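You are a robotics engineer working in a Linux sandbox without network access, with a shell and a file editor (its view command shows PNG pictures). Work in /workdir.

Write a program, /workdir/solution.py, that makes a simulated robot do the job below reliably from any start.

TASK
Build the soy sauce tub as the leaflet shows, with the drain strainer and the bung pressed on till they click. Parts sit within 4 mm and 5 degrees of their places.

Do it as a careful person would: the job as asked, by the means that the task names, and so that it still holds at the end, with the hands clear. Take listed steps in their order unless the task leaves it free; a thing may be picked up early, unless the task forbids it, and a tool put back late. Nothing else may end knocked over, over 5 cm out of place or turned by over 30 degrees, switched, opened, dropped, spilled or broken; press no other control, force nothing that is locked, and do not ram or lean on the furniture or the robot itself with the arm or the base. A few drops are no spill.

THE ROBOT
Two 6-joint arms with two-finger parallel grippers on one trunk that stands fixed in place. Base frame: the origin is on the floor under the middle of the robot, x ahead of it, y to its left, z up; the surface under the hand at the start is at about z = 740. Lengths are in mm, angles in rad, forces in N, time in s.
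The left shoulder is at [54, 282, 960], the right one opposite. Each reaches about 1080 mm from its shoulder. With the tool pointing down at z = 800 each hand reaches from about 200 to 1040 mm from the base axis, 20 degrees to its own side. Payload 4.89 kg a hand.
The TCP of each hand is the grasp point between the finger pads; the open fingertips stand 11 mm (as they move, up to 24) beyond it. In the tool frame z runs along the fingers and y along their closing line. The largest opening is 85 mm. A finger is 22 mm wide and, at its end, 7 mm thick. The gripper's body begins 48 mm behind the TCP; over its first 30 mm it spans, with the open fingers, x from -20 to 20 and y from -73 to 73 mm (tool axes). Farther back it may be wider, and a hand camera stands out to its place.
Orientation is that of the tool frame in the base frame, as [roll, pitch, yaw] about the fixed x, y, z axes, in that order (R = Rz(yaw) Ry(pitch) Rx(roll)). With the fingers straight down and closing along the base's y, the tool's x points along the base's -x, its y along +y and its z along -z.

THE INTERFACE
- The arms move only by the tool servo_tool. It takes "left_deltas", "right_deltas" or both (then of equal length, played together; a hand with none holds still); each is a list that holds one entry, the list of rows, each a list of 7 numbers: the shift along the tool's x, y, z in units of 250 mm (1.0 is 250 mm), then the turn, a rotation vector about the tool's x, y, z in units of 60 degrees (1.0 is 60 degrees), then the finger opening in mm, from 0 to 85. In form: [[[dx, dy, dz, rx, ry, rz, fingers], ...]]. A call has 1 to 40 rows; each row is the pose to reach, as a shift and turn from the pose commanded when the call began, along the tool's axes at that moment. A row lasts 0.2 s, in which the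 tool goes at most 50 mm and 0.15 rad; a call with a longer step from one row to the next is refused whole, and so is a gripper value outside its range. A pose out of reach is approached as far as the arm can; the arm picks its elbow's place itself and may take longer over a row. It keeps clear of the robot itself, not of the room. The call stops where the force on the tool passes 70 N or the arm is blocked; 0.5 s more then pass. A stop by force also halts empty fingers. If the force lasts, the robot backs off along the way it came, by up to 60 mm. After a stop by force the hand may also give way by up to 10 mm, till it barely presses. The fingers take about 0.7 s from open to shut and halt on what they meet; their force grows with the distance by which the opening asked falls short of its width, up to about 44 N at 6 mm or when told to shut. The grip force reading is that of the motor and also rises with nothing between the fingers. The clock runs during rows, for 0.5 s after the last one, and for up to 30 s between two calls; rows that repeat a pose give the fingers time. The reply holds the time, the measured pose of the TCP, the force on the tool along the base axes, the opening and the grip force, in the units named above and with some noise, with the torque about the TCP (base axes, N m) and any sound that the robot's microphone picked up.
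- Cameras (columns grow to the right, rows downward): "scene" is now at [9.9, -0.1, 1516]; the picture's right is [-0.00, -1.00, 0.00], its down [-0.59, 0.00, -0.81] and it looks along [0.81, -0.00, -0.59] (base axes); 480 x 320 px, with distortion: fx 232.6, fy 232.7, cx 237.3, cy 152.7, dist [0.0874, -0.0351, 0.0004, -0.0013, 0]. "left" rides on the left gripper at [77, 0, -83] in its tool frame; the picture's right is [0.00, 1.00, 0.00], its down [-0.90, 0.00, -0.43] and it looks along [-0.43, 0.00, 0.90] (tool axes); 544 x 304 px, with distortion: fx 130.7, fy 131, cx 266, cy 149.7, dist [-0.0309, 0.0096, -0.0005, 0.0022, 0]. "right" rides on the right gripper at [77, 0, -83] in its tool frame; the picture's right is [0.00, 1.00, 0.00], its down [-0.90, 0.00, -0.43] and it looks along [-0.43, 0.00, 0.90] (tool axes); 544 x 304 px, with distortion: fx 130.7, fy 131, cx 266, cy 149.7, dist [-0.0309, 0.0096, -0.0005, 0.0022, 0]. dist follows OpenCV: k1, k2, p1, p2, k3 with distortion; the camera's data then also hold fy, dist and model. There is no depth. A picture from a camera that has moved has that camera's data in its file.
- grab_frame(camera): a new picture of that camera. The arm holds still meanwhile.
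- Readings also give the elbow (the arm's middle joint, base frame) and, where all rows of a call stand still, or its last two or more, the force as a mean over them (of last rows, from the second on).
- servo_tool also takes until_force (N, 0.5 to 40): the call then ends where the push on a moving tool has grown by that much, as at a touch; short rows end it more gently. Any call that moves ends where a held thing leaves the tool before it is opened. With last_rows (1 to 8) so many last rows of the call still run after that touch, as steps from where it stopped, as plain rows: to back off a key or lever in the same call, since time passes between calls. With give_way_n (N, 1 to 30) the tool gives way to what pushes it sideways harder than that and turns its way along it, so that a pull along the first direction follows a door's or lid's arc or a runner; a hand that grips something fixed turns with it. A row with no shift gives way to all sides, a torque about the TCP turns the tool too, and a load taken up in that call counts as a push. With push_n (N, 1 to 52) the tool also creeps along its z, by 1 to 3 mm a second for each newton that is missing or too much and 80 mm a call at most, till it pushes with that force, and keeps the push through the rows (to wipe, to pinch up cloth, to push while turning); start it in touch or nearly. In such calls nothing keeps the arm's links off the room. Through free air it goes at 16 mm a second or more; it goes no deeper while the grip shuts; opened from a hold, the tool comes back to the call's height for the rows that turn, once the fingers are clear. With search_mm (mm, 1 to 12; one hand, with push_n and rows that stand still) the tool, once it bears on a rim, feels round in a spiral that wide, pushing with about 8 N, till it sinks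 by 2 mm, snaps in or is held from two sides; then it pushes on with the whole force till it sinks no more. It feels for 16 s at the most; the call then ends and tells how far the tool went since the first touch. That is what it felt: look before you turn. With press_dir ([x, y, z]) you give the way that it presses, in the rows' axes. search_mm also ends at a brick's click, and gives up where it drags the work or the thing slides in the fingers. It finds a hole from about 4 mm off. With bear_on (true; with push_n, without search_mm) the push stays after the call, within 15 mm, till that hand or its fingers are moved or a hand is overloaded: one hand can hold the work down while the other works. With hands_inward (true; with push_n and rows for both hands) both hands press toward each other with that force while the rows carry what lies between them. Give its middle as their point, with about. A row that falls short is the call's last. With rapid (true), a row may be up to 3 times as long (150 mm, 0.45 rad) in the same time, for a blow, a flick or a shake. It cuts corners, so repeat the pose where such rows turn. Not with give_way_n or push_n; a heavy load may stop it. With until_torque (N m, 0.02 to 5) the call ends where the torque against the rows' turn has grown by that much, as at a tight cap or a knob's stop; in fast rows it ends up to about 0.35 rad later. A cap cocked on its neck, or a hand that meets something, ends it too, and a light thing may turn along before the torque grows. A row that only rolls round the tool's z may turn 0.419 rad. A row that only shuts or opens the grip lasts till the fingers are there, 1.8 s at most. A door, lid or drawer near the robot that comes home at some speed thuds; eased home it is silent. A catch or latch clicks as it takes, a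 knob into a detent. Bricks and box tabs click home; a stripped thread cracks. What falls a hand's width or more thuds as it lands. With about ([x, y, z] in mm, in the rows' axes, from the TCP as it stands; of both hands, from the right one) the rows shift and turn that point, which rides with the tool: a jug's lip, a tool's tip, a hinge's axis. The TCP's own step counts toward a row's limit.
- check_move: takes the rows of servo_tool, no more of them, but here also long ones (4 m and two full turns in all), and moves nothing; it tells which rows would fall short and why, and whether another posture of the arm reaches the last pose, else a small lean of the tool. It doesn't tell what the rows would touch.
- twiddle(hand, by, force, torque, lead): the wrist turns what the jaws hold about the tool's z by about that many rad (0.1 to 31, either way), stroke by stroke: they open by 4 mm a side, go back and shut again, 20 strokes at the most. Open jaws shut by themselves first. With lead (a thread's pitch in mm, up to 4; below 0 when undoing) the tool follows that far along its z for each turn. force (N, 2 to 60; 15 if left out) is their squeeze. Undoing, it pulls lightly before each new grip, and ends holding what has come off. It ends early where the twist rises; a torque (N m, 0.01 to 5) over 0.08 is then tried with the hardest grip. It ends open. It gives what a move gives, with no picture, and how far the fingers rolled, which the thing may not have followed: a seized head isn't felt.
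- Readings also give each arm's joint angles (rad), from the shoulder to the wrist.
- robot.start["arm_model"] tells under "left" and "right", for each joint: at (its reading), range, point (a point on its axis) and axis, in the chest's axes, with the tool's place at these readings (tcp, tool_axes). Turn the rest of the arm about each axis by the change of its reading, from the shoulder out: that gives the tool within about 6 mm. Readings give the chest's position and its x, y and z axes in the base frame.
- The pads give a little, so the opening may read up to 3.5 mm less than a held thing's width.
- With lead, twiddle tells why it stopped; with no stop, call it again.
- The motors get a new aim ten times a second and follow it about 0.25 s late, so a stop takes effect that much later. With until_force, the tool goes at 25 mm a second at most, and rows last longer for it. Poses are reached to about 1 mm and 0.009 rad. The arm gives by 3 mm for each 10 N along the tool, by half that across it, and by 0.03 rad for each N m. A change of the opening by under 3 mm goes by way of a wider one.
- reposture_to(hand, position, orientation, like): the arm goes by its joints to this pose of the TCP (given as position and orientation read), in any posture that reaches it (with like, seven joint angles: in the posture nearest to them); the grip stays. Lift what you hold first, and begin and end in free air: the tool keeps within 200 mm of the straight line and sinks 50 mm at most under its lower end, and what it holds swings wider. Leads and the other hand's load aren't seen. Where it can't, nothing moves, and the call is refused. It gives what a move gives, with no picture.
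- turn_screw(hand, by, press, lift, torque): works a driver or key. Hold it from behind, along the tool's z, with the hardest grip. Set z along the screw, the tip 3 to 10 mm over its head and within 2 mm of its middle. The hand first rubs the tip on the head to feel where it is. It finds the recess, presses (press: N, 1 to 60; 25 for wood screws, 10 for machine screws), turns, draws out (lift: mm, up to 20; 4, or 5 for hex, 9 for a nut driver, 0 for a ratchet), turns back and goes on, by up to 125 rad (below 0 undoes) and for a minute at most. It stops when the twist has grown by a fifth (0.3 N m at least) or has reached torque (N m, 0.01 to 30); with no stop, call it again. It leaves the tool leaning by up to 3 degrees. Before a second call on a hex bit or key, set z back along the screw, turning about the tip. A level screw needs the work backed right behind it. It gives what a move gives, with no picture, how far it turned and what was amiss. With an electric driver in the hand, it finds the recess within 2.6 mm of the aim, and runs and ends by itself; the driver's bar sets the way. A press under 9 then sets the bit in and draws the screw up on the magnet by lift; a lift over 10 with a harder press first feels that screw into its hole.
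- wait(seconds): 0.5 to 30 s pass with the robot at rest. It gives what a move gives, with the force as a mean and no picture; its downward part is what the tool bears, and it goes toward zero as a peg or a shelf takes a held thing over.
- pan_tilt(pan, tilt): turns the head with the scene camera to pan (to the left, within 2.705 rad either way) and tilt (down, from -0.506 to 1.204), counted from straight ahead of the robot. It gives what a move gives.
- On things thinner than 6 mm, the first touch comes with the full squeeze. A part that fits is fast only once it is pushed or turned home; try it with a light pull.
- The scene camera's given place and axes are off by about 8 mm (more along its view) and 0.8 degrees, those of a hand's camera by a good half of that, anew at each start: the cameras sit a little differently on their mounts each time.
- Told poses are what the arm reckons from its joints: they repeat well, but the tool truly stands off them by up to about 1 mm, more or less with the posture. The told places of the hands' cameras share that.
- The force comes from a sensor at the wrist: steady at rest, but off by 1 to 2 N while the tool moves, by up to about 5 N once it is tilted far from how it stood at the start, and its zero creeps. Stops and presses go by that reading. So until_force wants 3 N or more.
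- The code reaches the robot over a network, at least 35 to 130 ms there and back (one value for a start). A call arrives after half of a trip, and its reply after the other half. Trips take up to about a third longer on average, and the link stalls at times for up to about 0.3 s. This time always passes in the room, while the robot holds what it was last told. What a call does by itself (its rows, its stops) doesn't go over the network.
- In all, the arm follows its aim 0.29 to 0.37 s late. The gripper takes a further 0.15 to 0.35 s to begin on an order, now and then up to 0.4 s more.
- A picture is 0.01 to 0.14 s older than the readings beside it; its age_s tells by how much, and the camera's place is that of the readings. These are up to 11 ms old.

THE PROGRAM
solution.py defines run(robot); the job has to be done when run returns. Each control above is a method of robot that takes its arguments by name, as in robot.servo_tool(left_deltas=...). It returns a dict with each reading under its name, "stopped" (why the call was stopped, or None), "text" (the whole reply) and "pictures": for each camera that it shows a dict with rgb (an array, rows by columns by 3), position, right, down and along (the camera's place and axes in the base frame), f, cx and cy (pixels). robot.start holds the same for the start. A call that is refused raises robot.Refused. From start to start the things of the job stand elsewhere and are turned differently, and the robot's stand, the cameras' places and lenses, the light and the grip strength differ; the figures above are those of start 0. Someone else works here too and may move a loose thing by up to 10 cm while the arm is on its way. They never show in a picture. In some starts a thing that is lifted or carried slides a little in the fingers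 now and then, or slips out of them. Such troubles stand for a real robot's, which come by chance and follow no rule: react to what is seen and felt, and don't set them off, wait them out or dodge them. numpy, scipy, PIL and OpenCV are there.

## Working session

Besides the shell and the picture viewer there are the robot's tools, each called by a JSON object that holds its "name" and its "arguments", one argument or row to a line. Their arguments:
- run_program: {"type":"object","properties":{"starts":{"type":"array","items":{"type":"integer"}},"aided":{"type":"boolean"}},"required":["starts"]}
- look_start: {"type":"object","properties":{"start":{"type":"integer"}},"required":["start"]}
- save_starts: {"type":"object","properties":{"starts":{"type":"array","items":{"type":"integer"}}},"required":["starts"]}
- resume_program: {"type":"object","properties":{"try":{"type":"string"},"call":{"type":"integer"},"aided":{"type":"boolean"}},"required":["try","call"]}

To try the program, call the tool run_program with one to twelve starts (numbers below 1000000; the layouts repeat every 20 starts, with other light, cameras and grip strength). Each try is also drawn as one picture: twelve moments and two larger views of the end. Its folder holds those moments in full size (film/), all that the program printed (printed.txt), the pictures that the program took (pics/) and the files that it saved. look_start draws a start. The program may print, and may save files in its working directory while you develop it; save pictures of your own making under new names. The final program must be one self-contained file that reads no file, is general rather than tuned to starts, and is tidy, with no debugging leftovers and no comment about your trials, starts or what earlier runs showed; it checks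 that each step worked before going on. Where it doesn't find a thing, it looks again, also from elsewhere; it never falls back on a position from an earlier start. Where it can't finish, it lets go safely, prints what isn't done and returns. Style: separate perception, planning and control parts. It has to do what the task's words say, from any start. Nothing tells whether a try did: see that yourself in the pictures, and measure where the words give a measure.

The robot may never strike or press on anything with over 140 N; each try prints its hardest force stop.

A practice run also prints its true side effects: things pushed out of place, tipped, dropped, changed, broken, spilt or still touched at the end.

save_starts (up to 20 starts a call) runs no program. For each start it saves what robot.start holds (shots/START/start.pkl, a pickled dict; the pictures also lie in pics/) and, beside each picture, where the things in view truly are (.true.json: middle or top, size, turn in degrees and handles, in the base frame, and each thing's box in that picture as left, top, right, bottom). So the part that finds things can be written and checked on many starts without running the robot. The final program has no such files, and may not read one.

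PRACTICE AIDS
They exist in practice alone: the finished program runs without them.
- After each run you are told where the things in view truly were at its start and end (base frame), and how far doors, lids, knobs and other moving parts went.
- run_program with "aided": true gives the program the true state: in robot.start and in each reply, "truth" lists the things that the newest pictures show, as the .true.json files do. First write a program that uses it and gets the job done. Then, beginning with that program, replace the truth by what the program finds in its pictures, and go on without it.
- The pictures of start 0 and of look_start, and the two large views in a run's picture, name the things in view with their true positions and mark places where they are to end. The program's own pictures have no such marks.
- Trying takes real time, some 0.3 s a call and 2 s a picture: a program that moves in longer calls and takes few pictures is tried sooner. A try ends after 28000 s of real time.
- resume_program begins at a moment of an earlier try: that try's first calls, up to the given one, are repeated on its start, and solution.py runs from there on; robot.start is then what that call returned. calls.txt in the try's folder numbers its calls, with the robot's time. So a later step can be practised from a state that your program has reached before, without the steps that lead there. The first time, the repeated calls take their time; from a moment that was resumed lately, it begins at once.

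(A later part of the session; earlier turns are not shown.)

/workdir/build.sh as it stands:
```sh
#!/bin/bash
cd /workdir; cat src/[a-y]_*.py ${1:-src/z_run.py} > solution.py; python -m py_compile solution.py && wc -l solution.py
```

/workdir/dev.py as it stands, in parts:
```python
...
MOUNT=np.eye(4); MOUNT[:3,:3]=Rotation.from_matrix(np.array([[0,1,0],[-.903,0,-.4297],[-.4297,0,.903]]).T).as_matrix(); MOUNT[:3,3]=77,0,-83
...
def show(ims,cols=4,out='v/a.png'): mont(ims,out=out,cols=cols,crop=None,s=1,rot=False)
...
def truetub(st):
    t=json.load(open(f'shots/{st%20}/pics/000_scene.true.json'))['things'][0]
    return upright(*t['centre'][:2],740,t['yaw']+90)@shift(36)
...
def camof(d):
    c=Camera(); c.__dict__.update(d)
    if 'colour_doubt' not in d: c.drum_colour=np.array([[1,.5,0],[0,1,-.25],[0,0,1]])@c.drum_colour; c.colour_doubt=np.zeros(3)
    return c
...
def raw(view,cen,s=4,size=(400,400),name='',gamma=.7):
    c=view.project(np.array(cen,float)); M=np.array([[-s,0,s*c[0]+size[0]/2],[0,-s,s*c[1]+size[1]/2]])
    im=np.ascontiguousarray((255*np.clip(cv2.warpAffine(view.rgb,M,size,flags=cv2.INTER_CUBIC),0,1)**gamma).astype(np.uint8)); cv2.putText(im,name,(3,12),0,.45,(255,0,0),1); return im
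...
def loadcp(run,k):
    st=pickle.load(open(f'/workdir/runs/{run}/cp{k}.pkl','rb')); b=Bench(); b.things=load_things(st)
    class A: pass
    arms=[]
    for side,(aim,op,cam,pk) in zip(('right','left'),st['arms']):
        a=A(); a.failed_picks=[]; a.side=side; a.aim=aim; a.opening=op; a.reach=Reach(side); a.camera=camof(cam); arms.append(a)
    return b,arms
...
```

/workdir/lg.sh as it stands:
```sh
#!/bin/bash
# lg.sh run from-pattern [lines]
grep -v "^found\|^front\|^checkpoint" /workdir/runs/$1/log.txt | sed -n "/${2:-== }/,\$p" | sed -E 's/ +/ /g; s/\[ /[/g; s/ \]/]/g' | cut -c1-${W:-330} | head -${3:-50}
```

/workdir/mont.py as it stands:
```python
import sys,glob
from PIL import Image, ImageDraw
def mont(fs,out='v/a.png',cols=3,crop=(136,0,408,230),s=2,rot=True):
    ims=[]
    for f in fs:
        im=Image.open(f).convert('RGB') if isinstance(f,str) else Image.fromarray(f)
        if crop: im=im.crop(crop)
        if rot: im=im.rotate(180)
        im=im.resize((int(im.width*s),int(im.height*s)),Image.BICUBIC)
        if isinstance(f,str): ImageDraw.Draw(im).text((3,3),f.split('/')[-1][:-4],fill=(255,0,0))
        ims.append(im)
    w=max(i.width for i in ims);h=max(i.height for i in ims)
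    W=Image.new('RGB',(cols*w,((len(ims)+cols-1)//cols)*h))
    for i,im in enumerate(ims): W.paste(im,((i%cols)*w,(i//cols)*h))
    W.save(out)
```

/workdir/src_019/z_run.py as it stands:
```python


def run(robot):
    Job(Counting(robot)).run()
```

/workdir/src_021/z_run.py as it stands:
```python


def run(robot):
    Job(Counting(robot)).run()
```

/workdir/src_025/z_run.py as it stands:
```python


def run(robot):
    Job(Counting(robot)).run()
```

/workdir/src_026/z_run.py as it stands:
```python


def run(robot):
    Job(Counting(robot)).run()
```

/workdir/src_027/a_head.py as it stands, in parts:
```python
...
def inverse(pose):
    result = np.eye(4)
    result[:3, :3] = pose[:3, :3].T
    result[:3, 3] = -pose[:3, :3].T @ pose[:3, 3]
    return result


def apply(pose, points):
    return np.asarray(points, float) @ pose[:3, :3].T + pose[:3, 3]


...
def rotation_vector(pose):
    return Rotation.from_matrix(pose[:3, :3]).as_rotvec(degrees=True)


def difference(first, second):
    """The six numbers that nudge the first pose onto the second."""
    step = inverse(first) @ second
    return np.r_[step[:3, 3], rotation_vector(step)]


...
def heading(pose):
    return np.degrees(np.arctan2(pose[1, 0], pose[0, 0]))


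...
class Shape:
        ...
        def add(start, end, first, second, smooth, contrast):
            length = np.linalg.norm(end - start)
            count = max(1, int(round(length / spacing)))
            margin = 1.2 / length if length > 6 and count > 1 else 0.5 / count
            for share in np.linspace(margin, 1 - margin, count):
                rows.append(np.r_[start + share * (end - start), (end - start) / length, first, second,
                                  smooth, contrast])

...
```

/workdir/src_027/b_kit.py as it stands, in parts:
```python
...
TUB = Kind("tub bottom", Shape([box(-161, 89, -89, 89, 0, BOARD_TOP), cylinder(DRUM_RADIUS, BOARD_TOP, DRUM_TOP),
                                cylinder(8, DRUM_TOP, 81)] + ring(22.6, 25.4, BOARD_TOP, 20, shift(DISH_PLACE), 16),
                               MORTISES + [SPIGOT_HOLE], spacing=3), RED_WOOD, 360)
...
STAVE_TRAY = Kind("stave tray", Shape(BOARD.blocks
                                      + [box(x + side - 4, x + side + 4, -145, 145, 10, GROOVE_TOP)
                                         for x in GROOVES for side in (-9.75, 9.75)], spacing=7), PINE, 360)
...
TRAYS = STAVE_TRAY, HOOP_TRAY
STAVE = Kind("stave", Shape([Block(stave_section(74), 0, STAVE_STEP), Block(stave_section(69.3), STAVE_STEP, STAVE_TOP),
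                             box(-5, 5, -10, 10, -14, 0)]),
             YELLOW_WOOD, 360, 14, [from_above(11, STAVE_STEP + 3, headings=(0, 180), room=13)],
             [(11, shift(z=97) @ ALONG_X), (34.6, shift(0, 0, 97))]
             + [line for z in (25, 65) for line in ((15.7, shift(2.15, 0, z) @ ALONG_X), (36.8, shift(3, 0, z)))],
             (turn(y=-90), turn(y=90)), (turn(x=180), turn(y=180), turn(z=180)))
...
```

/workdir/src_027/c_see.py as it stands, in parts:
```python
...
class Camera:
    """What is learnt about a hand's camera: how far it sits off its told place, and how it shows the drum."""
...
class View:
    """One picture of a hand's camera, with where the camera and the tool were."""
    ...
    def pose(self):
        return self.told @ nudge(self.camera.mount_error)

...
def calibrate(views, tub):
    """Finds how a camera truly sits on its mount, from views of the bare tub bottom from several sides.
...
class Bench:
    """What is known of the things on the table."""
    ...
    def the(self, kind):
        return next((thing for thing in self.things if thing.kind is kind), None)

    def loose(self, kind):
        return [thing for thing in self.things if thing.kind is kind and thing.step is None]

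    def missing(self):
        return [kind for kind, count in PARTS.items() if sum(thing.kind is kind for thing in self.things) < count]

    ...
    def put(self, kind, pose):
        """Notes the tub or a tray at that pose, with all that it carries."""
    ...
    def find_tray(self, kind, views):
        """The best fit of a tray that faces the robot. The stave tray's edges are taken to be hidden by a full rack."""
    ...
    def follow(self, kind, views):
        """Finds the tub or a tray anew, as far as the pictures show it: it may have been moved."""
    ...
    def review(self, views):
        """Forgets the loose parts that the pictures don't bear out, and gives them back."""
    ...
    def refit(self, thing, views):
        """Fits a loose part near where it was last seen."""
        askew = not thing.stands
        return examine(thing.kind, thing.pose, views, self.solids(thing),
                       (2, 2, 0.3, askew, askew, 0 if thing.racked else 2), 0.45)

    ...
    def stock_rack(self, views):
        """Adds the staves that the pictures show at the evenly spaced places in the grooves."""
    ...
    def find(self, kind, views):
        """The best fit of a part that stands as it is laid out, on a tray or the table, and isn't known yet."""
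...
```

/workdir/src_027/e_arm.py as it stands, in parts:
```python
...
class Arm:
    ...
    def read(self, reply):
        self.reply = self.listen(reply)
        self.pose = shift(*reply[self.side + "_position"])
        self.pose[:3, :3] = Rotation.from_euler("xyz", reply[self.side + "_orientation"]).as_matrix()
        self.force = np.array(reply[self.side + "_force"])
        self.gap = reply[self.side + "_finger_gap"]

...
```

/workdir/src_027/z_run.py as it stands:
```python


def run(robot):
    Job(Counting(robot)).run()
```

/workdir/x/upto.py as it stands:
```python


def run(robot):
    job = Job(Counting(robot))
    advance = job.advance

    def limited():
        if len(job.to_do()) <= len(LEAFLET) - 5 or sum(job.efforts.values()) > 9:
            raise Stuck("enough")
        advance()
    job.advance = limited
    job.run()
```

```bash
cd /workdir && W=200 ./lg.sh 028_start50 "== spigot " 80; grep calibrated runs/028_start50/log.txt
```

```text
== spigot right [786.4 -381.2] 0.00 22 95.00
 view 21 121.00
before pick 0.96 151 [0.2 -0.5 -0.1 0. 0. 0.1]
gripped 22.10 [0.2 0.7 0.5] [-0.1 -0.2 0.6]
lifted True 19.39 [-0.2 0.1 -0.1]
 view 22 131.20
in hand 0.79 [-0.2 -0.2 -0.4 0. 0.6 0.1]
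tub 0.56 [-0.6 -0.6 -0. 0. 0. 0.]
mouth 4 [0.1 0.3 -0.3] [-0.4 0.1 0.]
push 3 -1.49 [1.5 -0.1 -0.4] [-0.7 0.1 0.3]
 view 23 138.00
tub 0.67 [0.8 0.6 -0.1 0.1 0. 0.3]
 truth drip dish [-31.7 0.5 -20.9] 0.14 [48.0, 48.0, 14.0] tub [1.6 -0.2 0.1]
after spigot 0.92 117 [-0.3 -0. -0.1 -0.1 -0.4 -0.3]
== spigot key right [686.8 -410.2] 0.00 32 138.00
 view 24 141.00
before pick 0.89 72 [-0.2 0.3 -0.1 0. 0. -0.2]
gripped 31.90 [0.1 0.3 -0.1] [-0.2 0.4 0.7]
lifted True 18.71 [-0.1 0.1 -0.1]
 view 25 151.00
tub 0.94 [2.2 -0.2 -0.6 0. 0. -0.1]
mouth 4 [0.3 -0.1 -0.4] [0. 0. 0.2]
push 5 17.71 [0.1 -0.2 17.7] [0.1 0.2 1.6]
push 8 17.61 [0. -0.1 17.6] [-0.2 0.1 1.8]
STOP stopped in row 2 (right hand): it sank and bears again, or is held from two sides; the commanded pose is now the measured one [-0.5 0.3 1.]
SEARCH [-1.4 0.3 -0.4] [-0.5 0.3 1.] the right tool went since the first touch: [-1.5, 0.3, -17.8] | stopped in row 2 (right hand): it sank and bears again, or is held from two sides; the commanded po
push 5 -0.49 [-1.5 0.2 -0.5] [0. 0.4 1.4]
 view 26 165.70
tub 0.92 [0.1 -0. -0.5 0. -0. 0.]
 truth drip dish [-22.6 0.5 -29.5] 0.27 [48.0, 48.0, 14.0] tub [-0.7 0.1 0.5]
after spigot key 0.83 70 [-0.5 -0.1 0.7 0.3 0.9 -0.1]
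== stave 1 right [817.7 115.6] 50.00 11 165.70
 view 27 170.90
before pick 0.72 250 [-0.2 -0.6 0. 0. 0. 0.]
gripped 11.30 [0.6 0.5 0.1] [-1.8 -2.4 -1.4]
lifted True 19.06 [-1.7 -2.3 -2.7]
 view 28 181.10
in hand 0.73 [-1. -0.6 0.8 -0.1 0.5 -0.]
tub 0.92 [-1.5 -0.6 -0.8 -0. -0. 0.]
mouth 4 [0.1 -0.4 0.3] [-1.5 -2.5 -1.9]
push 10 0.65 [0.5 0.2 0.6] [-1.3 -1.7 -1.3]
 view 29 188.50
tub 0.95 [0.2 -0.2 -0.8 -0. 0. -0.1]
 truth stave [0.7 0.6 0.8] 1.37 [37.0, 16.0, 124.0] tub [0.8 0.8 0.8]
after stave 0.72 239 [0.1 -0. 0.6 0.2 0. 0.8]
touch 0.55 [-2. -2.4 0.1] 0.00
calibrated 0.99 [ 0.8 -2.6  0.9 -0.   0.   0.4] [870.2 -65.  739.6] -4.28
calibrated 0.99 [-3.3 -0.  -4.9 -0.1 -0.2  0.4] [870.8 -64.3 740.1] -4.49
```

```bash
cd /workdir && ls runs/027_start52 runs/027_start52/pics | head -30; cat runs/027_start52/pics/043_right.json; echo; cat runs/028_start52/pics/043_right.json; ls runs/028_start52/pics | grep png | tr '\n' ' '
```

```text
runs/027_start52:
calls.txt
film
film.png
pics
printed.txt
solution.py

runs/027_start52/pics:
000_left.json
000_left.png
000_right.json
000_right.png
000_scene.json
000_scene.png
003_right.json
003_right.png
006_right.json
006_right.png
008_right.json
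008_right.png
011_right.json
011_right.png
013_right.json
013_right.png
016_right.json
016_right.png
018_right.json
018_right.png
022_left.json
{"position": [827.3, -431.3, 894.3], "right": [-0.2589, 0.9659, 0.0046], "down": [0.8736, 0.2321, 0.4277], "along": [0.4121, 0.1148, -0.9039], "f": 130.7, "cx": 266.0, "cy": 149.7, "fy": 131.0, "dist": [-0.0309, 0.0096, -0.0005, 0.0022, 0], "model": "radial", "age_s": 0.034}
{"position": [826.3, -431.0, 895.7], "right": [-0.2458, 0.9693, -0.0018], "down": [0.8751, 0.2227, 0.4298], "along": [0.417, 0.104, -0.903], "f": 130.7, "cx": 266.0, "cy": 149.7, "fy": 131.0, "dist": [-0.0309, 0.0096, -0.0005, 0.0022, 0], "model": "radial", "age_s": 0.019}000_left.png 000_right.png 000_scene.png 003_right.png 006_right.png 008_right.png 011_right.png 013_right.png 016_right.png 018_right.png 022_left.png 024_left.png 027_left.png 029_left.png 032_left.png 034_left.png 037_left.png 039_left.png 043_right.png 050_right.png 057_right.png 061_left.png 068_left.png 075_left.png 079_right.png 085_right.png 092_right.png 094_right.png 100_right.png 107_right.png 111_left.png 117_left.png 123_left.png 
```

```bash
cd /workdir && cat >> dev.py <<'EOF'
def PV(run,name,camera,gap=85):
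    d=json.load(open(f'/workdir/runs/{run}/pics/{name}.json')); d['rgb']=np.array(Image.open(f'/workdir/runs/{run}/pics/{name}.png').convert('RGB'))
    v=View(d,np.eye(4),gap,camera); v.tool=v.told@inverse(MOUNT); return v
EOF
cat > /tmp/r52.py <<'EOF'
import sys; sys.path.insert(0,'/workdir')
from dev import *
import dev
for run in ('027_start52','028_start52'):
    cams={}
    for side,names in (('right',(11,13,16,18)),('left',(32,34,37,39))):
        c=Camera(); V=[PV(run,f'{n:03d}_{side}',c) for n in names]
        f=calibrate(V,truetub(52)); cams[side]=c
        print(run,side,f.support,c.mount_error,f.pose[:3,3],heading(f.pose))
    pickle.dump({k:vars(c) for k,c in cams.items()},open(f'/tmp/cams_{run}.pkl','wb'))
EOF
python /tmp/r52.py
```

```text
027_start52 right 0.9921875 [-3.4  -3.68  0.63 -0.23 -0.51 -0.45] [825.12 -72.87 739.44] 0.06452271422012282
027_start52 left 0.9878472222222222 [ 6.45  1.26 -5.2   0.26 -0.    0.34] [825.58 -72.82 740.36] 0.03425257124963601
028_start52 right 0.9921875 [-3.31 -3.49  0.63 -0.17 -0.54 -0.46] [825.15 -72.89 739.4 ] 0.06023894424893882
028_start52 left 0.9921875 [ 6.42  1.12 -5.25  0.26  0.01  0.3 ] [825.6  -72.72 740.29] 0.06713973102943047
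```

```bash
cd /workdir && cat > /tmp/r52b.py <<'EOF'
import sys; sys.path.insert(0,'/workdir')
from dev import *
ims=[]
for run in ('027_start52','028_start52'):
    cams={k:camof(v) for k,v in pickle.load(open(f'/tmp/cams_{run}.pkl','rb')).items()}
    for n in ((43,50,65,80,94,108) if run[:3]=='027' else (43,50)):
        v=PV(run,f'{n:03d}_right',cams['right'],36)
        print(run,n,v.tool[:3,3],rotation_vector(v.tool))
        ims.append(raw(v,apply(v.tool,(0,0,30)),s=3,size=(450,400),name=f'{run} {n}'))
show(ims,4)
EOF
python /tmp/r52b.py
```

```text
027_start52 43 [ 901.4  -411.04  811.13] [  23.48 -178.3    -0.39]
027_start52 50 [826.02 -71.87 854.93] [-68.68 166.07   0.21]
027_start52 65 [823.02 -77.32 839.15] [-64.71 162.63   0.15]
027_start52 80 [823.73 -78.57 836.32] [-67.27 162.6   -0.28]
027_start52 94 [825.59 -77.07 842.44] [  66.96 -166.75   -0.05]
027_start52 108 [824.46 -80.41 835.52] [-66.15 164.8    1.03]
028_start52 43 [ 900.98 -412.22  812.71] [-22.29 178.6   -0.16]
028_start52 50 [826.19 -72.21 858.32] [-68.67 166.19   0.28]
```

View /workdir/v/a.png

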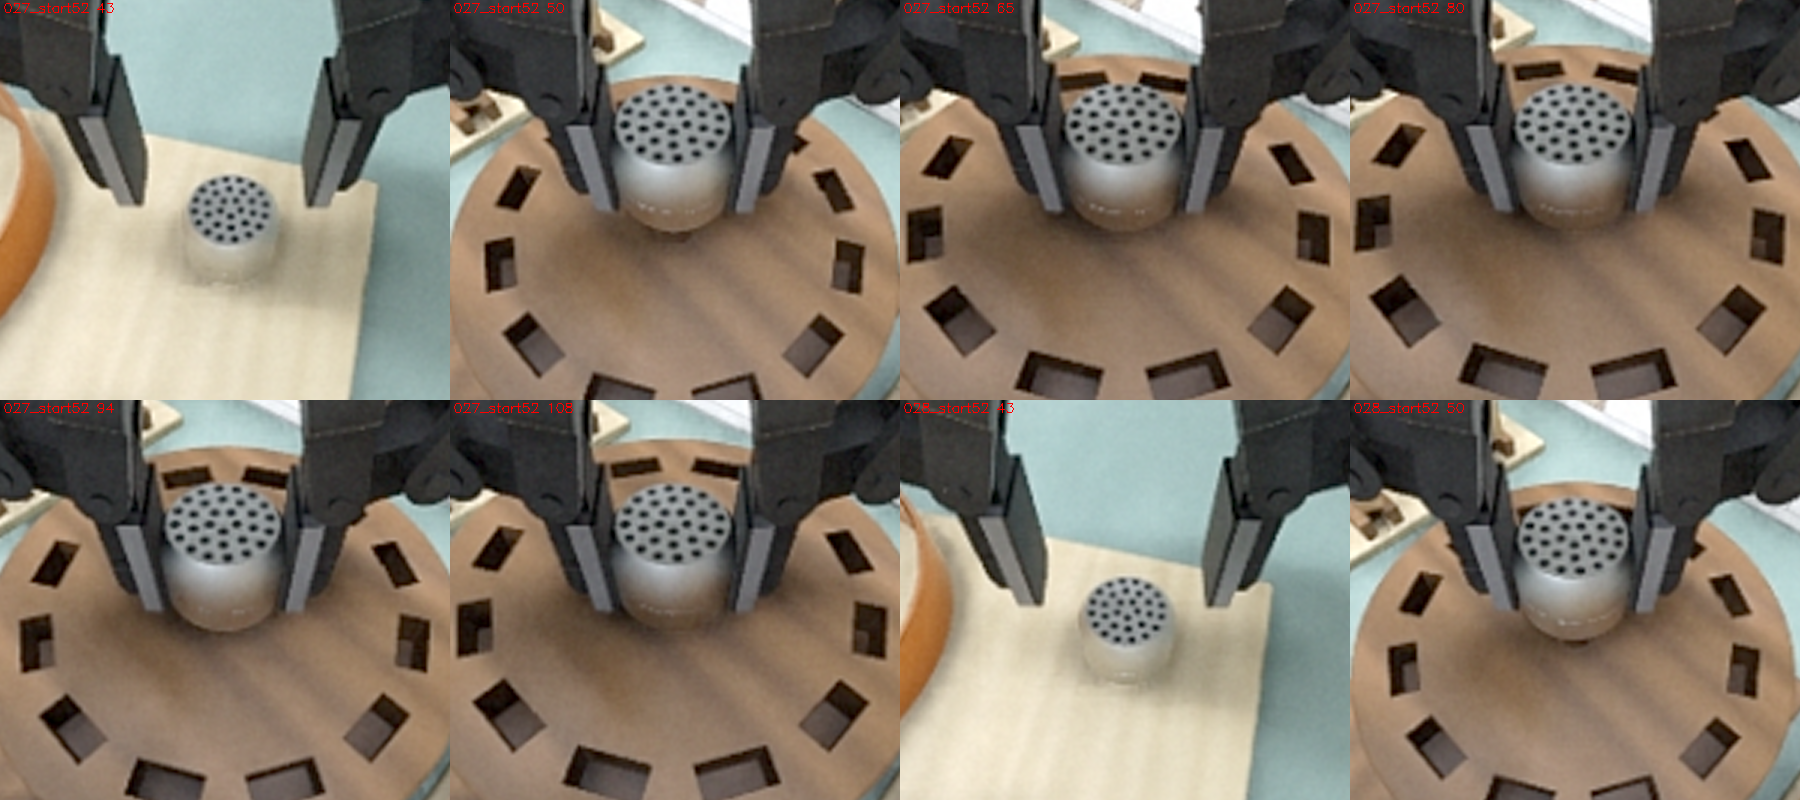

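```bash
cd /workdir && cat > x/peek.py <<'EOF'


def run(robot):
    print("\n".join(l for l in robot.start["text"].split("\n") if not l.startswith(("left_", "chest", "head", "truth"))))
EOF
./build.sh x/peek.py
```

```text
2184 solution.py
```

{"name": "resume_program", "arguments": {
  "try": "027_start52",
  "call": 42
}}

```text
start 52: the program ran to its end; ended at 90 s after 0 calls; force stops 0; side effects: tub bottom is still touched; tub strainer is still touched; picture: runs/029_start52/film.png
truly, at the start (base frame, mm): tub bottom middle [790.0, -73.0, 780.0], turned -90.0 degrees; stave middle [820.0, 355.0, 812.0], turned -90.0 degrees; stave middle [820.0, 307.0, 812.0], turned -90.0 degrees; stave middle [820.0, 259.0, 812.0], turned -90.0 degrees; stave middle [820.0, 211.0, 812.0], turned -90.0 degrees; stave middle [820.0, 163.0, 812.0], turned -90.0 degrees; stave middle [820.0, 115.0, 812.0], turned -90.0 degrees; stave middle [915.0, 355.0, 812.0], turned -90.0 degrees; stave middle [915.0, 307.0, 812.0], turned -90.0 degrees; stave middle [915.0, 259.0, 812.0], turned -90.0 degrees; stave middle [915.0, 211.0, 812.0], turned -90.0 degrees; stave middle [915.0, 163.0, 812.0], turned -90.0 degrees; stave middle [915.0, 115.0, 812.0], turned -90.0 degrees; broad hoop middle [871.0, -263.0, 763.0], turned -90.0 degrees; narrow hoop middle [701.0, -263.0, 758.0], turned -90.0 degrees; drip dish middle [738.0, 135.0, 757.0], turned -90.0 degrees
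truly, at the end (base frame, mm): tub bottom middle [790.0, -73.0, 780.0], turned -90.0 degrees; stave middle [820.0, 355.0, 812.0], turned -90.0 degrees; stave middle [820.0, 307.0, 812.0], turned -90.0 degrees; stave middle [820.0, 259.0, 812.0], turned -90.0 degrees; stave middle [820.0, 211.0, 812.0], turned -90.0 degrees; stave middle [820.0, 163.0, 812.0], turned -90.0 degrees; stave middle [820.0, 115.0, 812.0], turned -90.0 degrees; stave middle [915.0, 355.0, 812.0], turned -90.0 degrees; stave middle [915.0, 307.0, 812.0], turned -90.0 degrees; stave middle [915.0, 259.0, 812.0], turned -90.0 degrees; stave middle [915.0, 211.0, 812.0], turned -90.0 degrees; stave middle [915.0, 163.0, 812.0], turned -90.0 degrees; stave middle [915.0, 115.0, 812.0], turned -90.0 degrees; broad hoop middle [871.0, -263.0, 763.0], turned -90.0 degrees; narrow hoop middle [701.0, -263.0, 758.0], turned -90.0 degrees; drip dish middle [738.0, 135.0, 757.0], turned -90.0 degrees
time_s: 90.2
right_position: [824.9, -73.2, 834.9]
right_orientation: [-3.141, 0.003, -2.358]
right_force: [-1.1, -1.6, 8.1]
right_wrist_torque: [0.05, 0.14, 0.03]
right_finger_gap: 35.6
right_gripper_force: 25.8
right_joint angles: [0.265, 0.986, 0.0, 0.89, 1.881, 1.569, -0.518]
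right_elbow: [400.0, -320.3, 1193.9]
right joints allow a turn about the tool's z of: [3.491, -2.443]
```

{"name": "resume_program", "arguments": {
  "try": "027_start52",
  "call": 34
}}

```text
start 52: the program ran to its end; ended at 75 s after 0 calls; force stops 0; side effects: none; picture: runs/030_start52/film.png
truly, at the start (base frame, mm): tub bottom middle [790.0, -73.0, 780.0], turned -90.0 degrees; stave middle [820.0, 355.0, 812.0], turned -90.0 degrees; stave middle [820.0, 307.0, 812.0], turned -90.0 degrees; stave middle [820.0, 259.0, 812.0], turned -90.0 degrees; stave middle [820.0, 211.0, 812.0], turned -90.0 degrees; stave middle [820.0, 163.0, 812.0], turned -90.0 degrees; stave middle [820.0, 115.0, 812.0], turned -90.0 degrees; stave middle [915.0, 355.0, 812.0], turned -90.0 degrees; stave middle [915.0, 307.0, 812.0], turned -90.0 degrees; stave middle [915.0, 259.0, 812.0], turned -90.0 degrees; stave middle [915.0, 211.0, 812.0], turned -90.0 degrees; stave middle [915.0, 163.0, 812.0], turned -90.0 degrees; stave middle [915.0, 115.0, 812.0], turned -90.0 degrees; broad hoop middle [871.0, -263.0, 763.0], turned -90.0 degrees; narrow hoop middle [701.0, -263.0, 758.0], turned -90.0 degrees; drip dish middle [738.0, 135.0, 757.0], turned -90.0 degrees
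truly, at the end (base frame, mm): tub bottom middle [790.0, -73.0, 780.0], turned -90.0 degrees; stave middle [820.0, 355.0, 812.0], turned -90.0 degrees; stave middle [820.0, 307.0, 812.0], turned -90.0 degrees; stave middle [820.0, 259.0, 812.0], turned -90.0 degrees; stave middle [820.0, 211.0, 812.0], turned -90.0 degrees; stave middle [820.0, 163.0, 812.0], turned -90.0 degrees; stave middle [820.0, 115.0, 812.0], turned -90.0 degrees; stave middle [915.0, 355.0, 812.0], turned -90.0 degrees; stave middle [915.0, 307.0, 812.0], turned -90.0 degrees; stave middle [915.0, 259.0, 812.0], turned -90.0 degrees; stave middle [915.0, 211.0, 812.0], turned -90.0 degrees; stave middle [915.0, 163.0, 812.0], turned -90.0 degrees; stave middle [915.0, 115.0, 812.0], turned -90.0 degrees; broad hoop middle [871.0, -263.0, 763.0], turned -90.0 degrees; narrow hoop middle [701.0, -263.0, 758.0], turned -90.0 degrees; drip dish middle [738.0, 135.0, 757.0], turned -90.0 degrees
time_s: 75.1
right_position: [902.0, -411.4, 810.9]
right_orientation: [3.138, -0.003, -2.88]
right_force: [0.3, -0.5, -0.3]
right_wrist_torque: [0.07, 0.03, 0.0]
right_finger_gap: 50.4
right_gripper_force: 0.0
right_joint angles: [-0.15, 1.019, 0.0, 0.887, 1.902, 1.569, -0.414]
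right_elbow: [419.0, -467.3, 1182.9]
right joints allow a turn about the tool's z of: [3.316, -2.618]
```

```bash
cd /workdir; python - <<'EOF'
import pickle,numpy as np
np.set_printoptions(precision=2,suppress=True)
for n in (15,16):
    p=pickle.load(open(f'runs/028_start52/v{n}.pkl','rb')); print(p['tool'][:3,3],p['position'])
EOF
sed -n 30,44p runs/028_start52/calls.txt
```

```text
[ 901.6 -412.8  811.9] [ 826.3 -431.   895.7]
[827.1 -72.9 858.2] [ 771.5 -126.9  941. ]
30 45.9 s grab_frame
31 49.1 s servo_tool
32 49.2 s grab_frame
33 72.6 s servo_tool
34 75.9 s servo_tool
35 75.9 s grab_frame
36 78.6 s servo_tool
37 80.4 s servo_tool
38 82.4 s servo_tool
39 86.8 s servo_tool
40 86.8 s grab_frame
41 88.5 s servo_tool
42 90.2 s servo_tool
43 92.2 s servo_tool
44 93.8 s servo_tool
```

{"name": "resume_program", "arguments": {
  "try": "027_start52",
  "call": 37
}}

```text
start 52: the program ran to its end; ended at 80 s after 0 calls; force stops 0; side effects: tub strainer is still touched; picture: runs/031_start52/film.png
truly, at the start (base frame, mm): tub bottom middle [790.0, -73.0, 780.0], turned -90.0 degrees; stave middle [820.0, 355.0, 812.0], turned -90.0 degrees; stave middle [820.0, 307.0, 812.0], turned -90.0 degrees; stave middle [820.0, 259.0, 812.0], turned -90.0 degrees; stave middle [820.0, 211.0, 812.0], turned -90.0 degrees; stave middle [820.0, 163.0, 812.0], turned -90.0 degrees; stave middle [820.0, 115.0, 812.0], turned -90.0 degrees; stave middle [915.0, 355.0, 812.0], turned -90.0 degrees; stave middle [915.0, 307.0, 812.0], turned -90.0 degrees; stave middle [915.0, 259.0, 812.0], turned -90.0 degrees; stave middle [915.0, 211.0, 812.0], turned -90.0 degrees; stave middle [915.0, 163.0, 812.0], turned -90.0 degrees; stave middle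 [915.0, 115.0, 812.0], turned -90.0 degrees; broad hoop middle [871.0, -263.0, 763.0], turned -90.0 degrees; narrow hoop middle [701.0, -263.0, 758.0], turned -90.0 degrees; drip dish middle [738.0, 135.0, 757.0], turned -90.0 degrees
truly, at the end (base frame, mm): tub bottom middle [790.0, -73.0, 780.0], turned -90.0 degrees; stave middle [820.0, 355.0, 812.0], turned -90.0 degrees; stave middle [820.0, 307.0, 812.0], turned -90.0 degrees; stave middle [820.0, 259.0, 812.0], turned -90.0 degrees; stave middle [820.0, 211.0, 812.0], turned -90.0 degrees; stave middle [820.0, 163.0, 812.0], turned -90.0 degrees; stave middle [820.0, 115.0, 812.0], turned -90.0 degrees; stave middle [915.0, 355.0, 812.0], turned -90.0 degrees; stave middle [915.0, 307.0, 812.0], turned -90.0 degrees; stave middle [915.0, 259.0, 812.0], turned -90.0 degrees; stave middle [915.0, 211.0, 812.0], turned -90.0 degrees; stave middle [915.0, 163.0, 812.0], turned -90.0 degrees; stave middle [915.0, 115.0, 812.0], turned -90.0 degrees; broad hoop middle [871.0, -263.0, 763.0], turned -90.0 degrees; narrow hoop middle [701.0, -263.0, 758.0], turned -90.0 degrees; drip dish middle [738.0, 135.0, 757.0], turned -90.0 degrees
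time_s: 80.2
right_position: [901.5, -412.6, 776.4]
right_orientation: [3.138, 0.004, -2.88]
right_force: [-0.5, -0.4, 2.7]
right_mean force: [-0.45, -0.35, 1.98]
right_wrist_torque: [0.11, 0.02, 0.02]
right_finger_gap: 35.6
right_gripper_force: 25.7
right_joint angles: [-0.152, 1.052, 0.0, 0.916, 1.97, 1.567, -0.415]
right_elbow: [426.0, -469.0, 1170.0]
right joints allow a turn about the tool's z of: [3.316, -2.618]
```

```bash
cd /workdir && cat > /tmp/r52c.py <<'EOF'
import sys; sys.path.insert(0,'/workdir')
from dev import *
ims=[]
for run in ('027_start52','028_start52'):
    cams={k:camof(v) for k,v in pickle.load(open(f'/tmp/cams_{run}.pkl','rb')).items()}
    for n in ((197,202,212,221,230,239) if run[:3]=='027' else (111,117)):
        v=PV(run,f'{n:03d}_left',cams['left'],11)
        print(run,n,v.tool[:3,3],rotation_vector(v.tool))
        ims.append(raw(v,apply(v.tool,(0,0,20))-(0,0,50),s=2.4,size=(450,500),name=f'{run} {n}'))
show(ims,4)
EOF
python /tmp/r52c.py; sed -n 165,218p runs/027_start52/calls.txt | tr '\n' ';'
```

```text
027_start52 197 [817.32 377.87 919.6 ] [ 97.27  97.18 -45.77]
027_start52 202 [895.32 -62.15 944.38] [ 97.86  97.02 -45.88]
027_start52 212 [890.45 -63.14 942.07] [ 97.67  97.13 -46.04]
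027_start52 221 [884.97 -60.6  940.66] [ 95.97  98.27 -45.68]
027_start52 230 [894.23 -58.31 940.02] [ 95.91  99.14 -46.82]
027_start52 239 [885.74 -61.79 939.14] [ 95.3   99.47 -45.07]
028_start52 111 [816.51 373.76 919.21] [ 97.06  97.68 -45.83]
028_start52 117 [894.03 -54.27 943.84] [ 97.6   97.29 -45.5 ]
165 367.6 s servo_tool;166 371.6 s servo_tool;167 371.7 s grab_frame;168 374.9 s servo_tool;169 376.6 s servo_tool;170 378.6 s servo_tool;171 384.3 s servo_tool;172 384.4 s grab_frame;173 385.9 s servo_tool;174 387.6 s servo_tool;175 389.2 s servo_tool;176 406.6 s servo_tool;177 408.0 s servo_tool;178 409.6 s servo_tool;179 411.2 s servo_tool;180 411.3 s grab_frame;181 412.8 s servo_tool;182 414.4 s servo_tool;183 416.1 s servo_tool;184 433.4 s servo_tool;185 434.9 s servo_tool;186 436.5 s servo_tool;187 438.1 s servo_tool;188 438.2 s grab_frame;189 439.7 s servo_tool;190 441.4 s servo_tool;191 443.0 s servo_tool;192 460.1 s servo_tool;193 461.7 s servo_tool;194 463.3 s servo_tool;195 464.9 s servo_tool;196 465.0 s grab_frame;197 466.6 s servo_tool;198 468.3 s servo_tool;199 469.9 s servo_tool;200 487.3 s servo_tool;201 488.8 s servo_tool;202 490.4 s servo_tool;203 492.0 s servo_tool;204 492.1 s grab_frame;205 497.8 s servo_tool;206 497.9 s grab_frame;207 499.5 s servo_tool;208 501.5 s servo_tool;209 502.8 s servo_tool;210 504.6 s servo_tool;211 506.5 s servo_tool;212 509.1 s wait;213 513.6 s servo_tool;214 517.5 s servo_tool;215 517.6 s grab_frame;216 519.2 s servo_tool;217 519.3 s grab_frame;218 521.3 s servo_tool;
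```

View /workdir/v/a.png

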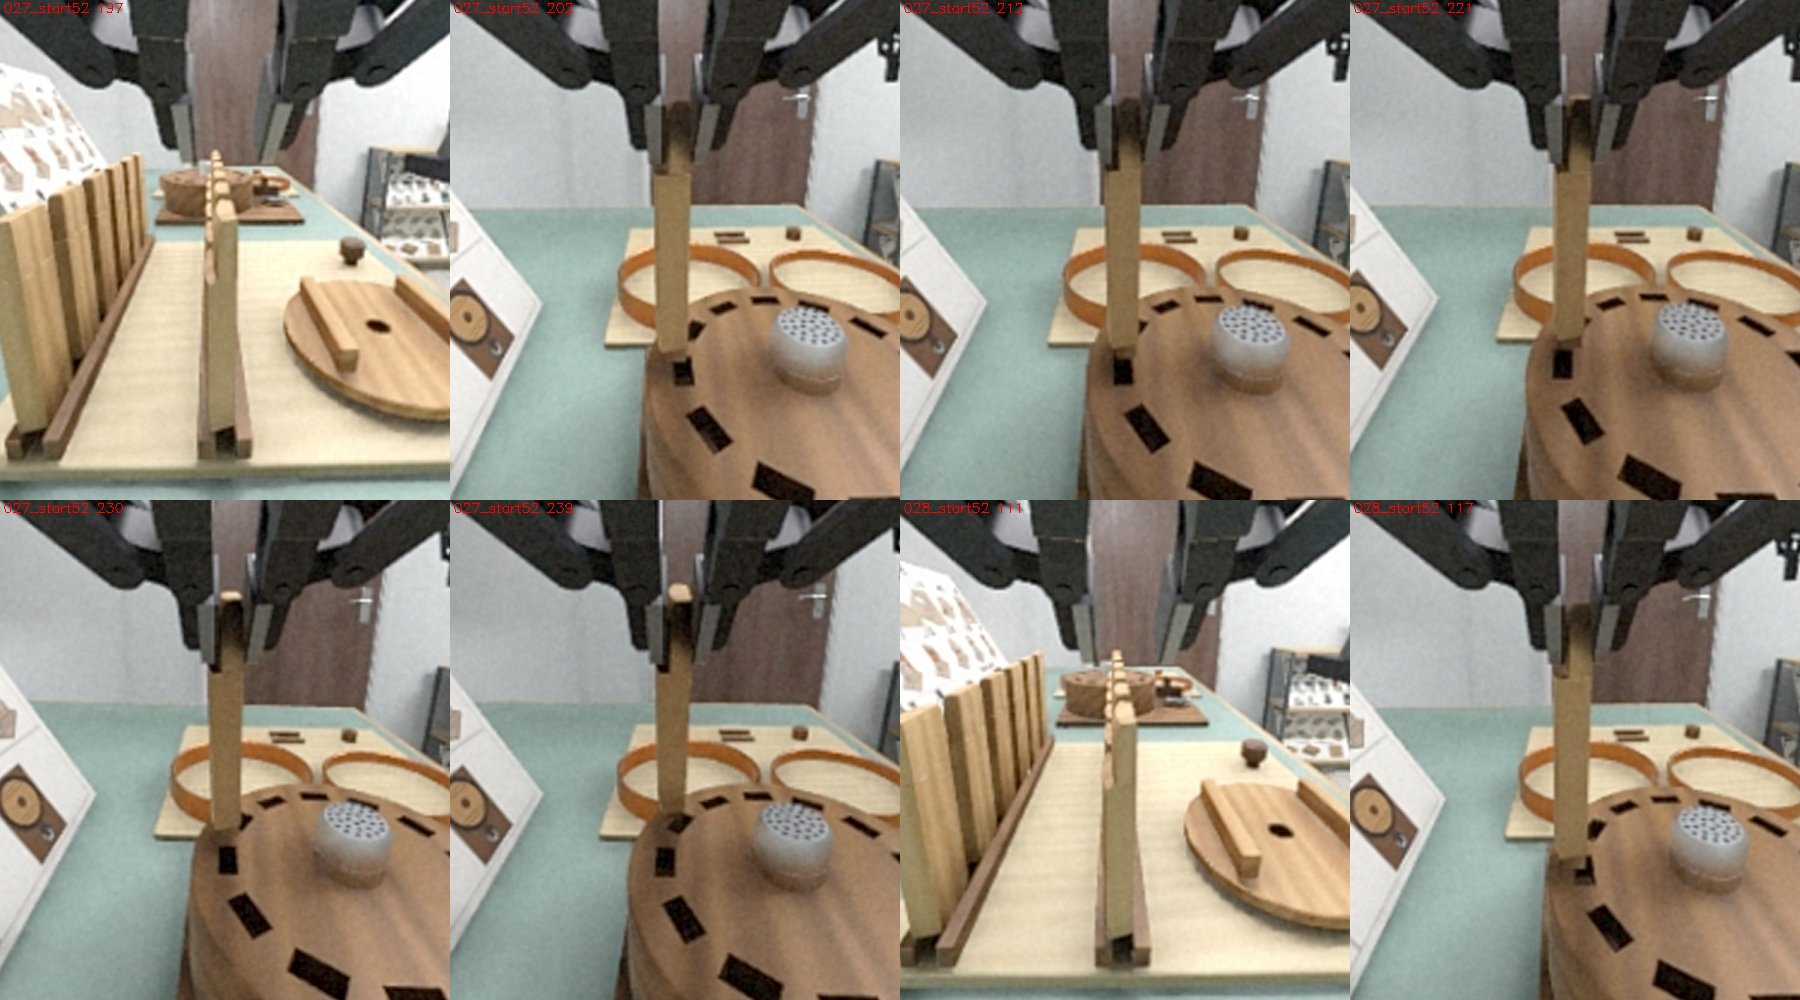

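```bash
cd /workdir && cat > /tmp/r52d.py <<'EOF'
import sys; sys.path.insert(0,'/workdir')
exec(open('/workdir/dev.py').read())
def note(*a): print(*a)
b,arms=loadcp('028_start52',0)
cams={k:camof(v) for k,v in pickle.load(open(f'/tmp/cams_027_start52.pkl','rb')).items()}
print(b.the(STAVE_TRAY).pose[:3,3],heading(b.the(STAVE_TRAY).pose))
V=[PV('027_start52',f'{n:03d}_right',cams['right']) for n in (119,121,123,125,127)]
for v in V: print(v.pose[:3,3], np.linalg.norm(v.pose[:3,3]-b.the(STAVE_TRAY).middle))
for k in (TUB,*TRAYS): b.follow(k,V)
print(b.the(STAVE_TRAY).pose[:3,3],heading(b.the(STAVE_TRAY).pose))
print([t.pose[:3,3] for t in b.loose(STAVE)][:6])
EOF
python /tmp/r52d.py; grep -h -B3 -A2 "SEARCH" runs/026_*/log.txt | grep -v "^STOP\|view" | cut -c1-110 | head -70
```

```text
[786.98 235.65 739.53] 0.10657944077420832
[804.18 -90.38 985.45] 401.62992629737255
[ 712.93 -162.2   988.14] 468.77472590145385
[ 715.31   -2.52 1068.66] 403.028852705706
[ 799.17  -27.07 1022.7 ] 377.7557685640864
[ 823.13 -184.31  982.22] 480.5046328113153
follow tub bottom [96.04 91.16 29.36 28.32 30.99] [-0.25 -6.21 -0.27  0.    0.   -0.95]
follow stave tray [73.79 47.84 65.32 48.8  51.56] [-1.3   0.8  -0.41  0.    0.    0.06]
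follow hoop tray [94.52 88.06 72.14 58.98 60.82] [ 0.16  0.2  -0.21  0.    0.    0.05]
[785.69 236.45 739.13] 0.16275094326414713
[array([816.03, 116.53, 763.13]), array([815.89, 164.53, 763.13]), array([815.75, 212.53, 763.13]), array([815.62, 260.53, 763.13]), array([815.48, 308.53, 763.13]), array([815.34, 356.53, 763.13])]
push 10 12.42 [-0.3  0.9 12.4] [-0.3  0.3  2.3]
push 14 12.32 [-0.5  0.6 12.3] [-0.7  0.2  2.5]
SEARCH [1.4 1.9 0.1] [-0.8 -0.5  2.5] the right tool went since the first touch: [1.8, 1.6, -13.9] | stopped i
push 10 0.00 [1.3 1.8 0. ] [ 0.  -1.1  2.3]
--
push 10 13.04 [-0.2  0.7 13. ] [-0.7 -0.5  1.4]
push 14 12.94 [ 0.3  0.5 12.9] [0.1 0.1 0.9]
SEARCH [2.7 0.4 0. ] [-0.1  0.   0.9] the left tool went since the first touch: [2.5, 0.0, -13.8] | stopped in
push 10 0.00 [2.4 0.3 0. ] [ 0.5 -0.1  0.9]
--
push 10 12.60 [-0.1  1.  12.6] [-1.2  0.7  1.6]
push 14 12.60 [-0.2  0.7 12.6] [-0.7  0.6  1.6]
SEARCH [ 0.1 -2.3 -0. ] [-0.7  1.   0.4] the left tool went since the first touch: [0.3, -3.1, -13.9] | stoppe
push 10 -0.11 [ 0.1 -2.1 -0.1] [-0.2  0.3  1.2]
--
push 4 4.54 [-0.3  0.1  4.5] [-0.1  0.3  0.3]
push 7 4.04 [-0.1  0.2  4. ] [-0.7  0.3  0.5]
SEARCH [-3.4  0.2  1.3] [0.5 0.2 0.4] the left tool went since the first touch: [-2.9, -0.1, -2.5] | stopped i
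push 4 1.14 [-3.3  0.2  1.1] [0.5 0.3 0.7]
push 7 1.14 [-3.3  0.1  1.1] [0.3 0.2 1.1]
--
mouth 4 [-0.  -0.4 -0.3] [-0.3 -0.1 -0.3]
push 3 30.83 [-30.8   0.4  -0.5] [-0.5  0.3  0.3]
push 3 30.43 [-30.4   0.8  -0.5] [ 0.   0.3 -0.2]
SEARCH [-3.6 -2.  -0.1] [-2.1 -2.4  2.3] the right tool went since the first touch: [-1.3, -2.3, -0.3]
push 3 1.89 [-1.9 -1.7 -0.2] [-0.2 -0.6 -0.1]
push 3 1.89 [-1.9 -1.6 -0.4] [-0.4 -1.2  0.7]
--
push 6 14.17 [ 0.2 -0.1 14.2] [ 0.1 -0.6 -1. ]
push 9 13.37 [ 0.3 -0.  13.4] [-0.2 -0.8 -0.7]
SEARCH [ 3.1 -1.4  2.8] [ 0.1 -0.7 -0.4] the left tool went since the first touch: [2.9, -1.4, -11.1] | stoppe
push 6 0.60 [ 3.1 -1.5  0.6] [-0.2 -0.7 -1.3]
--
mouth 4 [-0.6 -1.   4.2] [-0.1 -0.6 -0.6]
push 10 21.13 [-0.9 -1.1 21.1] [ 0.5 -0.7  0.1]
push 14 19.72 [-0.1 -0.5 19.7] [ 0.9 -0.6 -0.4]
SEARCH [ 0.7 -0.4 13.1] [-0.9 -0.4  4.2] the left tool went since the first touch: [0.8, 0.2, -0.9]
push 10 12.80 [ 0.9 -0.6 12.8] [ 1.  -0.6  0.8]
push 14 12.70 [ 1.1 -0.4 12.7] [ 0.8 -0.9  0.2]
--
mouth 6 [-0.4  0.1 -0.1] [-0.2 -1.1 -1.6]
push 10 12.47 [-0.2  0.2 12.5] [ 0.2 -0.8  0.2]
push 14 12.27 [ 0.7 -0.3 12.3] [ 0.6 -0.7  0.1]
SEARCH [-5.1 -3.  13.2] [ 2.4 -0.2  3.8] the left tool went since the first touch: [-5.1, -2.9, -0.5]
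push 10 13.40 [-5.6 -3.3 13.4] [ 0.9 -0.5  0.6]
push 14 13.30 [-5.4 -3.1 13.3] [ 1.3 -0.6  0.8]
--
push 10 12.17 [-0.3 -0.4 12.2] [ 0.7 -0.5  0.3]
push 14 11.47 [ 1.  -0.2 11.5] [ 0.6 -0.3  0.4]
push 14 11.27 [ 0.8 -0.6 11.3] [ 0.9 -0.4  0. ]
SEARCH [-1.4 -5.3 13.4] [2.6 1.9 3.9] the left tool went since the first touch: [-2.4, -4.9, -0.8]
push 10 13.40 [-2.1 -4.8 13.4] [1.2 1.3 0.5]
push 14 13.40 [-2.2 -5.3 13.4] [1.2 2.  0.3]
--
push 10 12.99 [ 0.2 -0.3 13. ] [ 0.4  0.1 -0.4]
push 14 13.09 [ 0.7  0.3 13.1] [ 0.4 -0.6  0.5]
SEARCH [1.1 4.8 1.2] [-0.3 -0.4 -0.3] the left tool went since the first touch: [0.5, 5.0, -12.6] | stopped in
push 10 1.00 [0.4 4.6 1. ] [ 0.4 -1.  -0.5]
push 14 0.60 [-0.   4.4  0.6] [-3.   0.2 12.3]
--
push 5 13.22 [-0.4 -0.3 13.2] [1.2 0.4 1.3]
push 8 13.12 [-0.4 -0.2 13.1] [0.9 0.4 1.5]
SEARCH [ 2.5  0.9 -3.5] [ 1.2 -0.1  0.3] the right tool went since the first touch: [2.7, 0.9, -16.7] | stoppe
push 5 -3.98 [ 2.5  1.2 -4. ] [1.  0.5 1.6]
--
push 10 13.18 [-0.3 -0.  13.2] [-0.1 -0.5  1.4]
push 14 13.08 [-0.8 -0.3 13.1] [0.5 0.5 1.2]
SEARCH [0.5 2.4 1.2] [ 0.1 -0.2  0.2] the right tool went since the first touch: [1.4, 2.8, -13.0] | stopped i
push 10 1.10 [0.2 1.9 1.1] [0.8 0.5 1.7]
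push 14 0.90 [0.  1.6 0.9] [-0.1  0.1  1.2]
```

```bash
cd /workdir && cat > /tmp/r52e.py <<'EOF'
import sys; sys.path.insert(0,'/workdir')
exec(open('/workdir/dev.py').read())
def note(*a): print(*a)
run='027_start52'
b0,arms=loadcp('028_start52',0)
cams={k:camof(v) for k,v in pickle.load(open(f'/tmp/cams_{run}.pkl','rb')).items()}
V=[PV(run,f'{n:03d}_right',cams['right']) for n in (3,6,8,11,13,16,18)]+[PV(run,f'{n:03d}_left',cams['left']) for n in (22,24,27,29,32,34,37,39)]
b=Bench(); b.put(TUB,b0.the(TUB).pose)
for k in TRAYS:
    f=b.find_tray(k,V); b.put(k,f.pose); print(f.pose[:3,3],heading(f.pose))
b.stock_rack(V)
print([t.pose[:3,3] for t in b.loose(STAVE)][:6])
for kind in b.missing():
    fit=b.find(kind,V)
    if fit.support>.5: b.add(kind,fit.pose)
V=[PV('027_start52',f'{n:03d}_right',cams['right']) for n in (119,121,123,125,127)]
for k in (TUB,*TRAYS): b.follow(k,V)
print(b.the(STAVE_TRAY).pose[:3,3],heading(b.the(STAVE_TRAY).pose))
print(b.review(V))
print([t.pose[:3,3] for t in b.loose(STAVE)][:6])
s=b.loose(STAVE)[5]
v=PV(run,'197_left',cams['left'],24)
f=b.refit(s,[v]); print(f.support,difference(s.pose,f.pose))
EOF
python /tmp/r52e.py
```

```text
tray [57.83 83.65 46.48 48.51 48.57]
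[787.21 235.8  739.54] 0.07960156805859162
tray [76.36 60.21 40.59]
[ 786.5  -324.85  739.47] 0.10828586745526589
rack 0.7366702937976061 [-0.32  1.05  0.79  0.    0.    0.  ]
rack 0.5873493975903614 [-0.31  0.55  0.71  0.    0.    0.  ]
rack 0.7415458937198067 [-0.18 -0.    0.71  0.    0.    0.  ]
rack 0.7596899224806202 [-0.28 -0.07  1.07  0.    0.    0.  ]
rack 0.706700379266751 [-0.38 -0.11  0.45  0.    0.    0.  ]
rack 0.8606158833063209 [-0.58 -0.08  0.02  0.    0.    0.  ]
rack 0.8507462686567164 [-1.04  0.46  1.19  0.    0.    0.  ]
rack 0.8181818181818182 [-0.19  0.57 -0.01  0.    0.    0.  ]
rack 0.7302631578947368 [-0.4   0.68  0.43  0.    0.    0.  ]
rack 0.8565217391304348 [-0.21  0.18  0.1   0.    0.    0.  ]
rack 0.7573726541554959 [-0.34  0.09  0.82  0.    0.    0.  ]
rack 0.8126684636118598 [-0.87 -0.14  0.77  0.    0.    0.  ]
[array([817.38, 115.84, 763.54]), array([817.31, 163.84, 763.54]), array([817.25, 211.84, 763.54]), array([817.18, 259.84, 763.54]), array([817.11, 307.84, 763.54]), array([817.05, 355.84, 763.54])]
follow tub bottom [96.04 91.16 29.36 28.36 30.99] [-0.25 -6.21 -0.27  0.    0.   -0.95]
follow stave tray [74.86 49.14 65.85 49.83 50.52] [-1.41  3.19 -0.98  0.    0.    0.08]
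follow hoop tray [94.22 88.06 71.03 59.25 60.27] [ 0.07  0.15 -0.19  0.    0.    0.02]
[785.8  238.99 738.56] 0.1554447230302947
[]
[array([816.13, 119.07, 762.56]), array([816.  , 167.07, 762.56]), array([815.87, 215.07, 762.56]), array([815.73, 263.07, 762.56]), array([815.6 , 311.07, 762.56]), array([815.47, 359.07, 762.56])]
0.703539216566665 [ 2.38 -1.55 -0.03  0.    0.   -0.  ]
```

```bash
cd /workdir
ls runs/027_start50/pics | grep png | tr '\n' ' '; cat runs/027_start50/printed.txt; sed -n 60,100p runs/027_start50/calls.txt | tr '\n' ';'
```

```text
000_left.png 000_right.png 000_scene.png 003_right.png 006_right.png 008_right.png 011_right.png 013_right.png 016_right.png 018_right.png 022_left.png 024_left.png 027_left.png 029_left.png 031_left.png 034_left.png 036_left.png 039_left.png 043_right.png 050_right.png 056_right.png 060_left.png 066_left.png 073_left.png 077_right.png 083_right.png 093_right.png 095_right.png 101_right.png 107_right.png 110_right.png 116_right.png 121_right.png 127_right.png 133_right.png 139_right.png 144_right.png 150_right.png 156_right.png 163_left.png 168_left.png 174_left.png 180_left.png 185_left.png 191_left.png 196_left.png 202_left.png 207_left.png 212_left.png 218_left.png 223_left.png 229_left.png 235_left.png 240_left.png 245_left.png 251_left.png 256_left.png 262_left.png 267_left.png 273_left.png 278_left.png 283_left.png 289_left.png 294_left.png 301_left.png 306_left.png 312_right.png 318_right.png 323_right.png 325_right.png 331_right.png 333_right.png 338_right.png 341_left.png 346_left.png 352_left.png 354_left.png 359_left.png 365_left.png 369_right.png 371_right.png The tub is built.
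60 115.4 s servo_tool;61 118.9 s servo_tool;62 118.9 s grab_frame;63 121.2 s servo_tool;64 122.6 s servo_tool;65 124.4 s servo_tool;66 128.9 s servo_tool;67 129.0 s grab_frame;68 130.5 s servo_tool;69 131.8 s servo_tool;70 133.6 s servo_tool;71 143.4 s servo_tool;72 144.4 s servo_tool;73 145.7 s servo_tool;74 147.1 s servo_tool;75 147.1 s grab_frame;76 150.1 s servo_tool;77 150.1 s grab_frame;78 152.3 s servo_tool;79 154.3 s servo_tool;80 156.1 s servo_tool;81 160.0 s servo_tool;82 160.1 s grab_frame;83 161.3 s servo_tool;84 163.6 s servo_tool;85 165.2 s servo_tool;86 166.7 s servo_tool;87 166.7 s grab_frame;88 171.7 s servo_tool;89 171.8 s grab_frame;90 174.8 s servo_tool;91 176.2 s servo_tool;92 178.0 s servo_tool;93 181.9 s servo_tool;94 181.9 s grab_frame;95 183.4 s servo_tool;96 185.8 s servo_tool;97 187.4 s servo_tool;98 189.2 s servo_tool;99 189.3 s grab_frame;100 190.8 s servo_tool;
```

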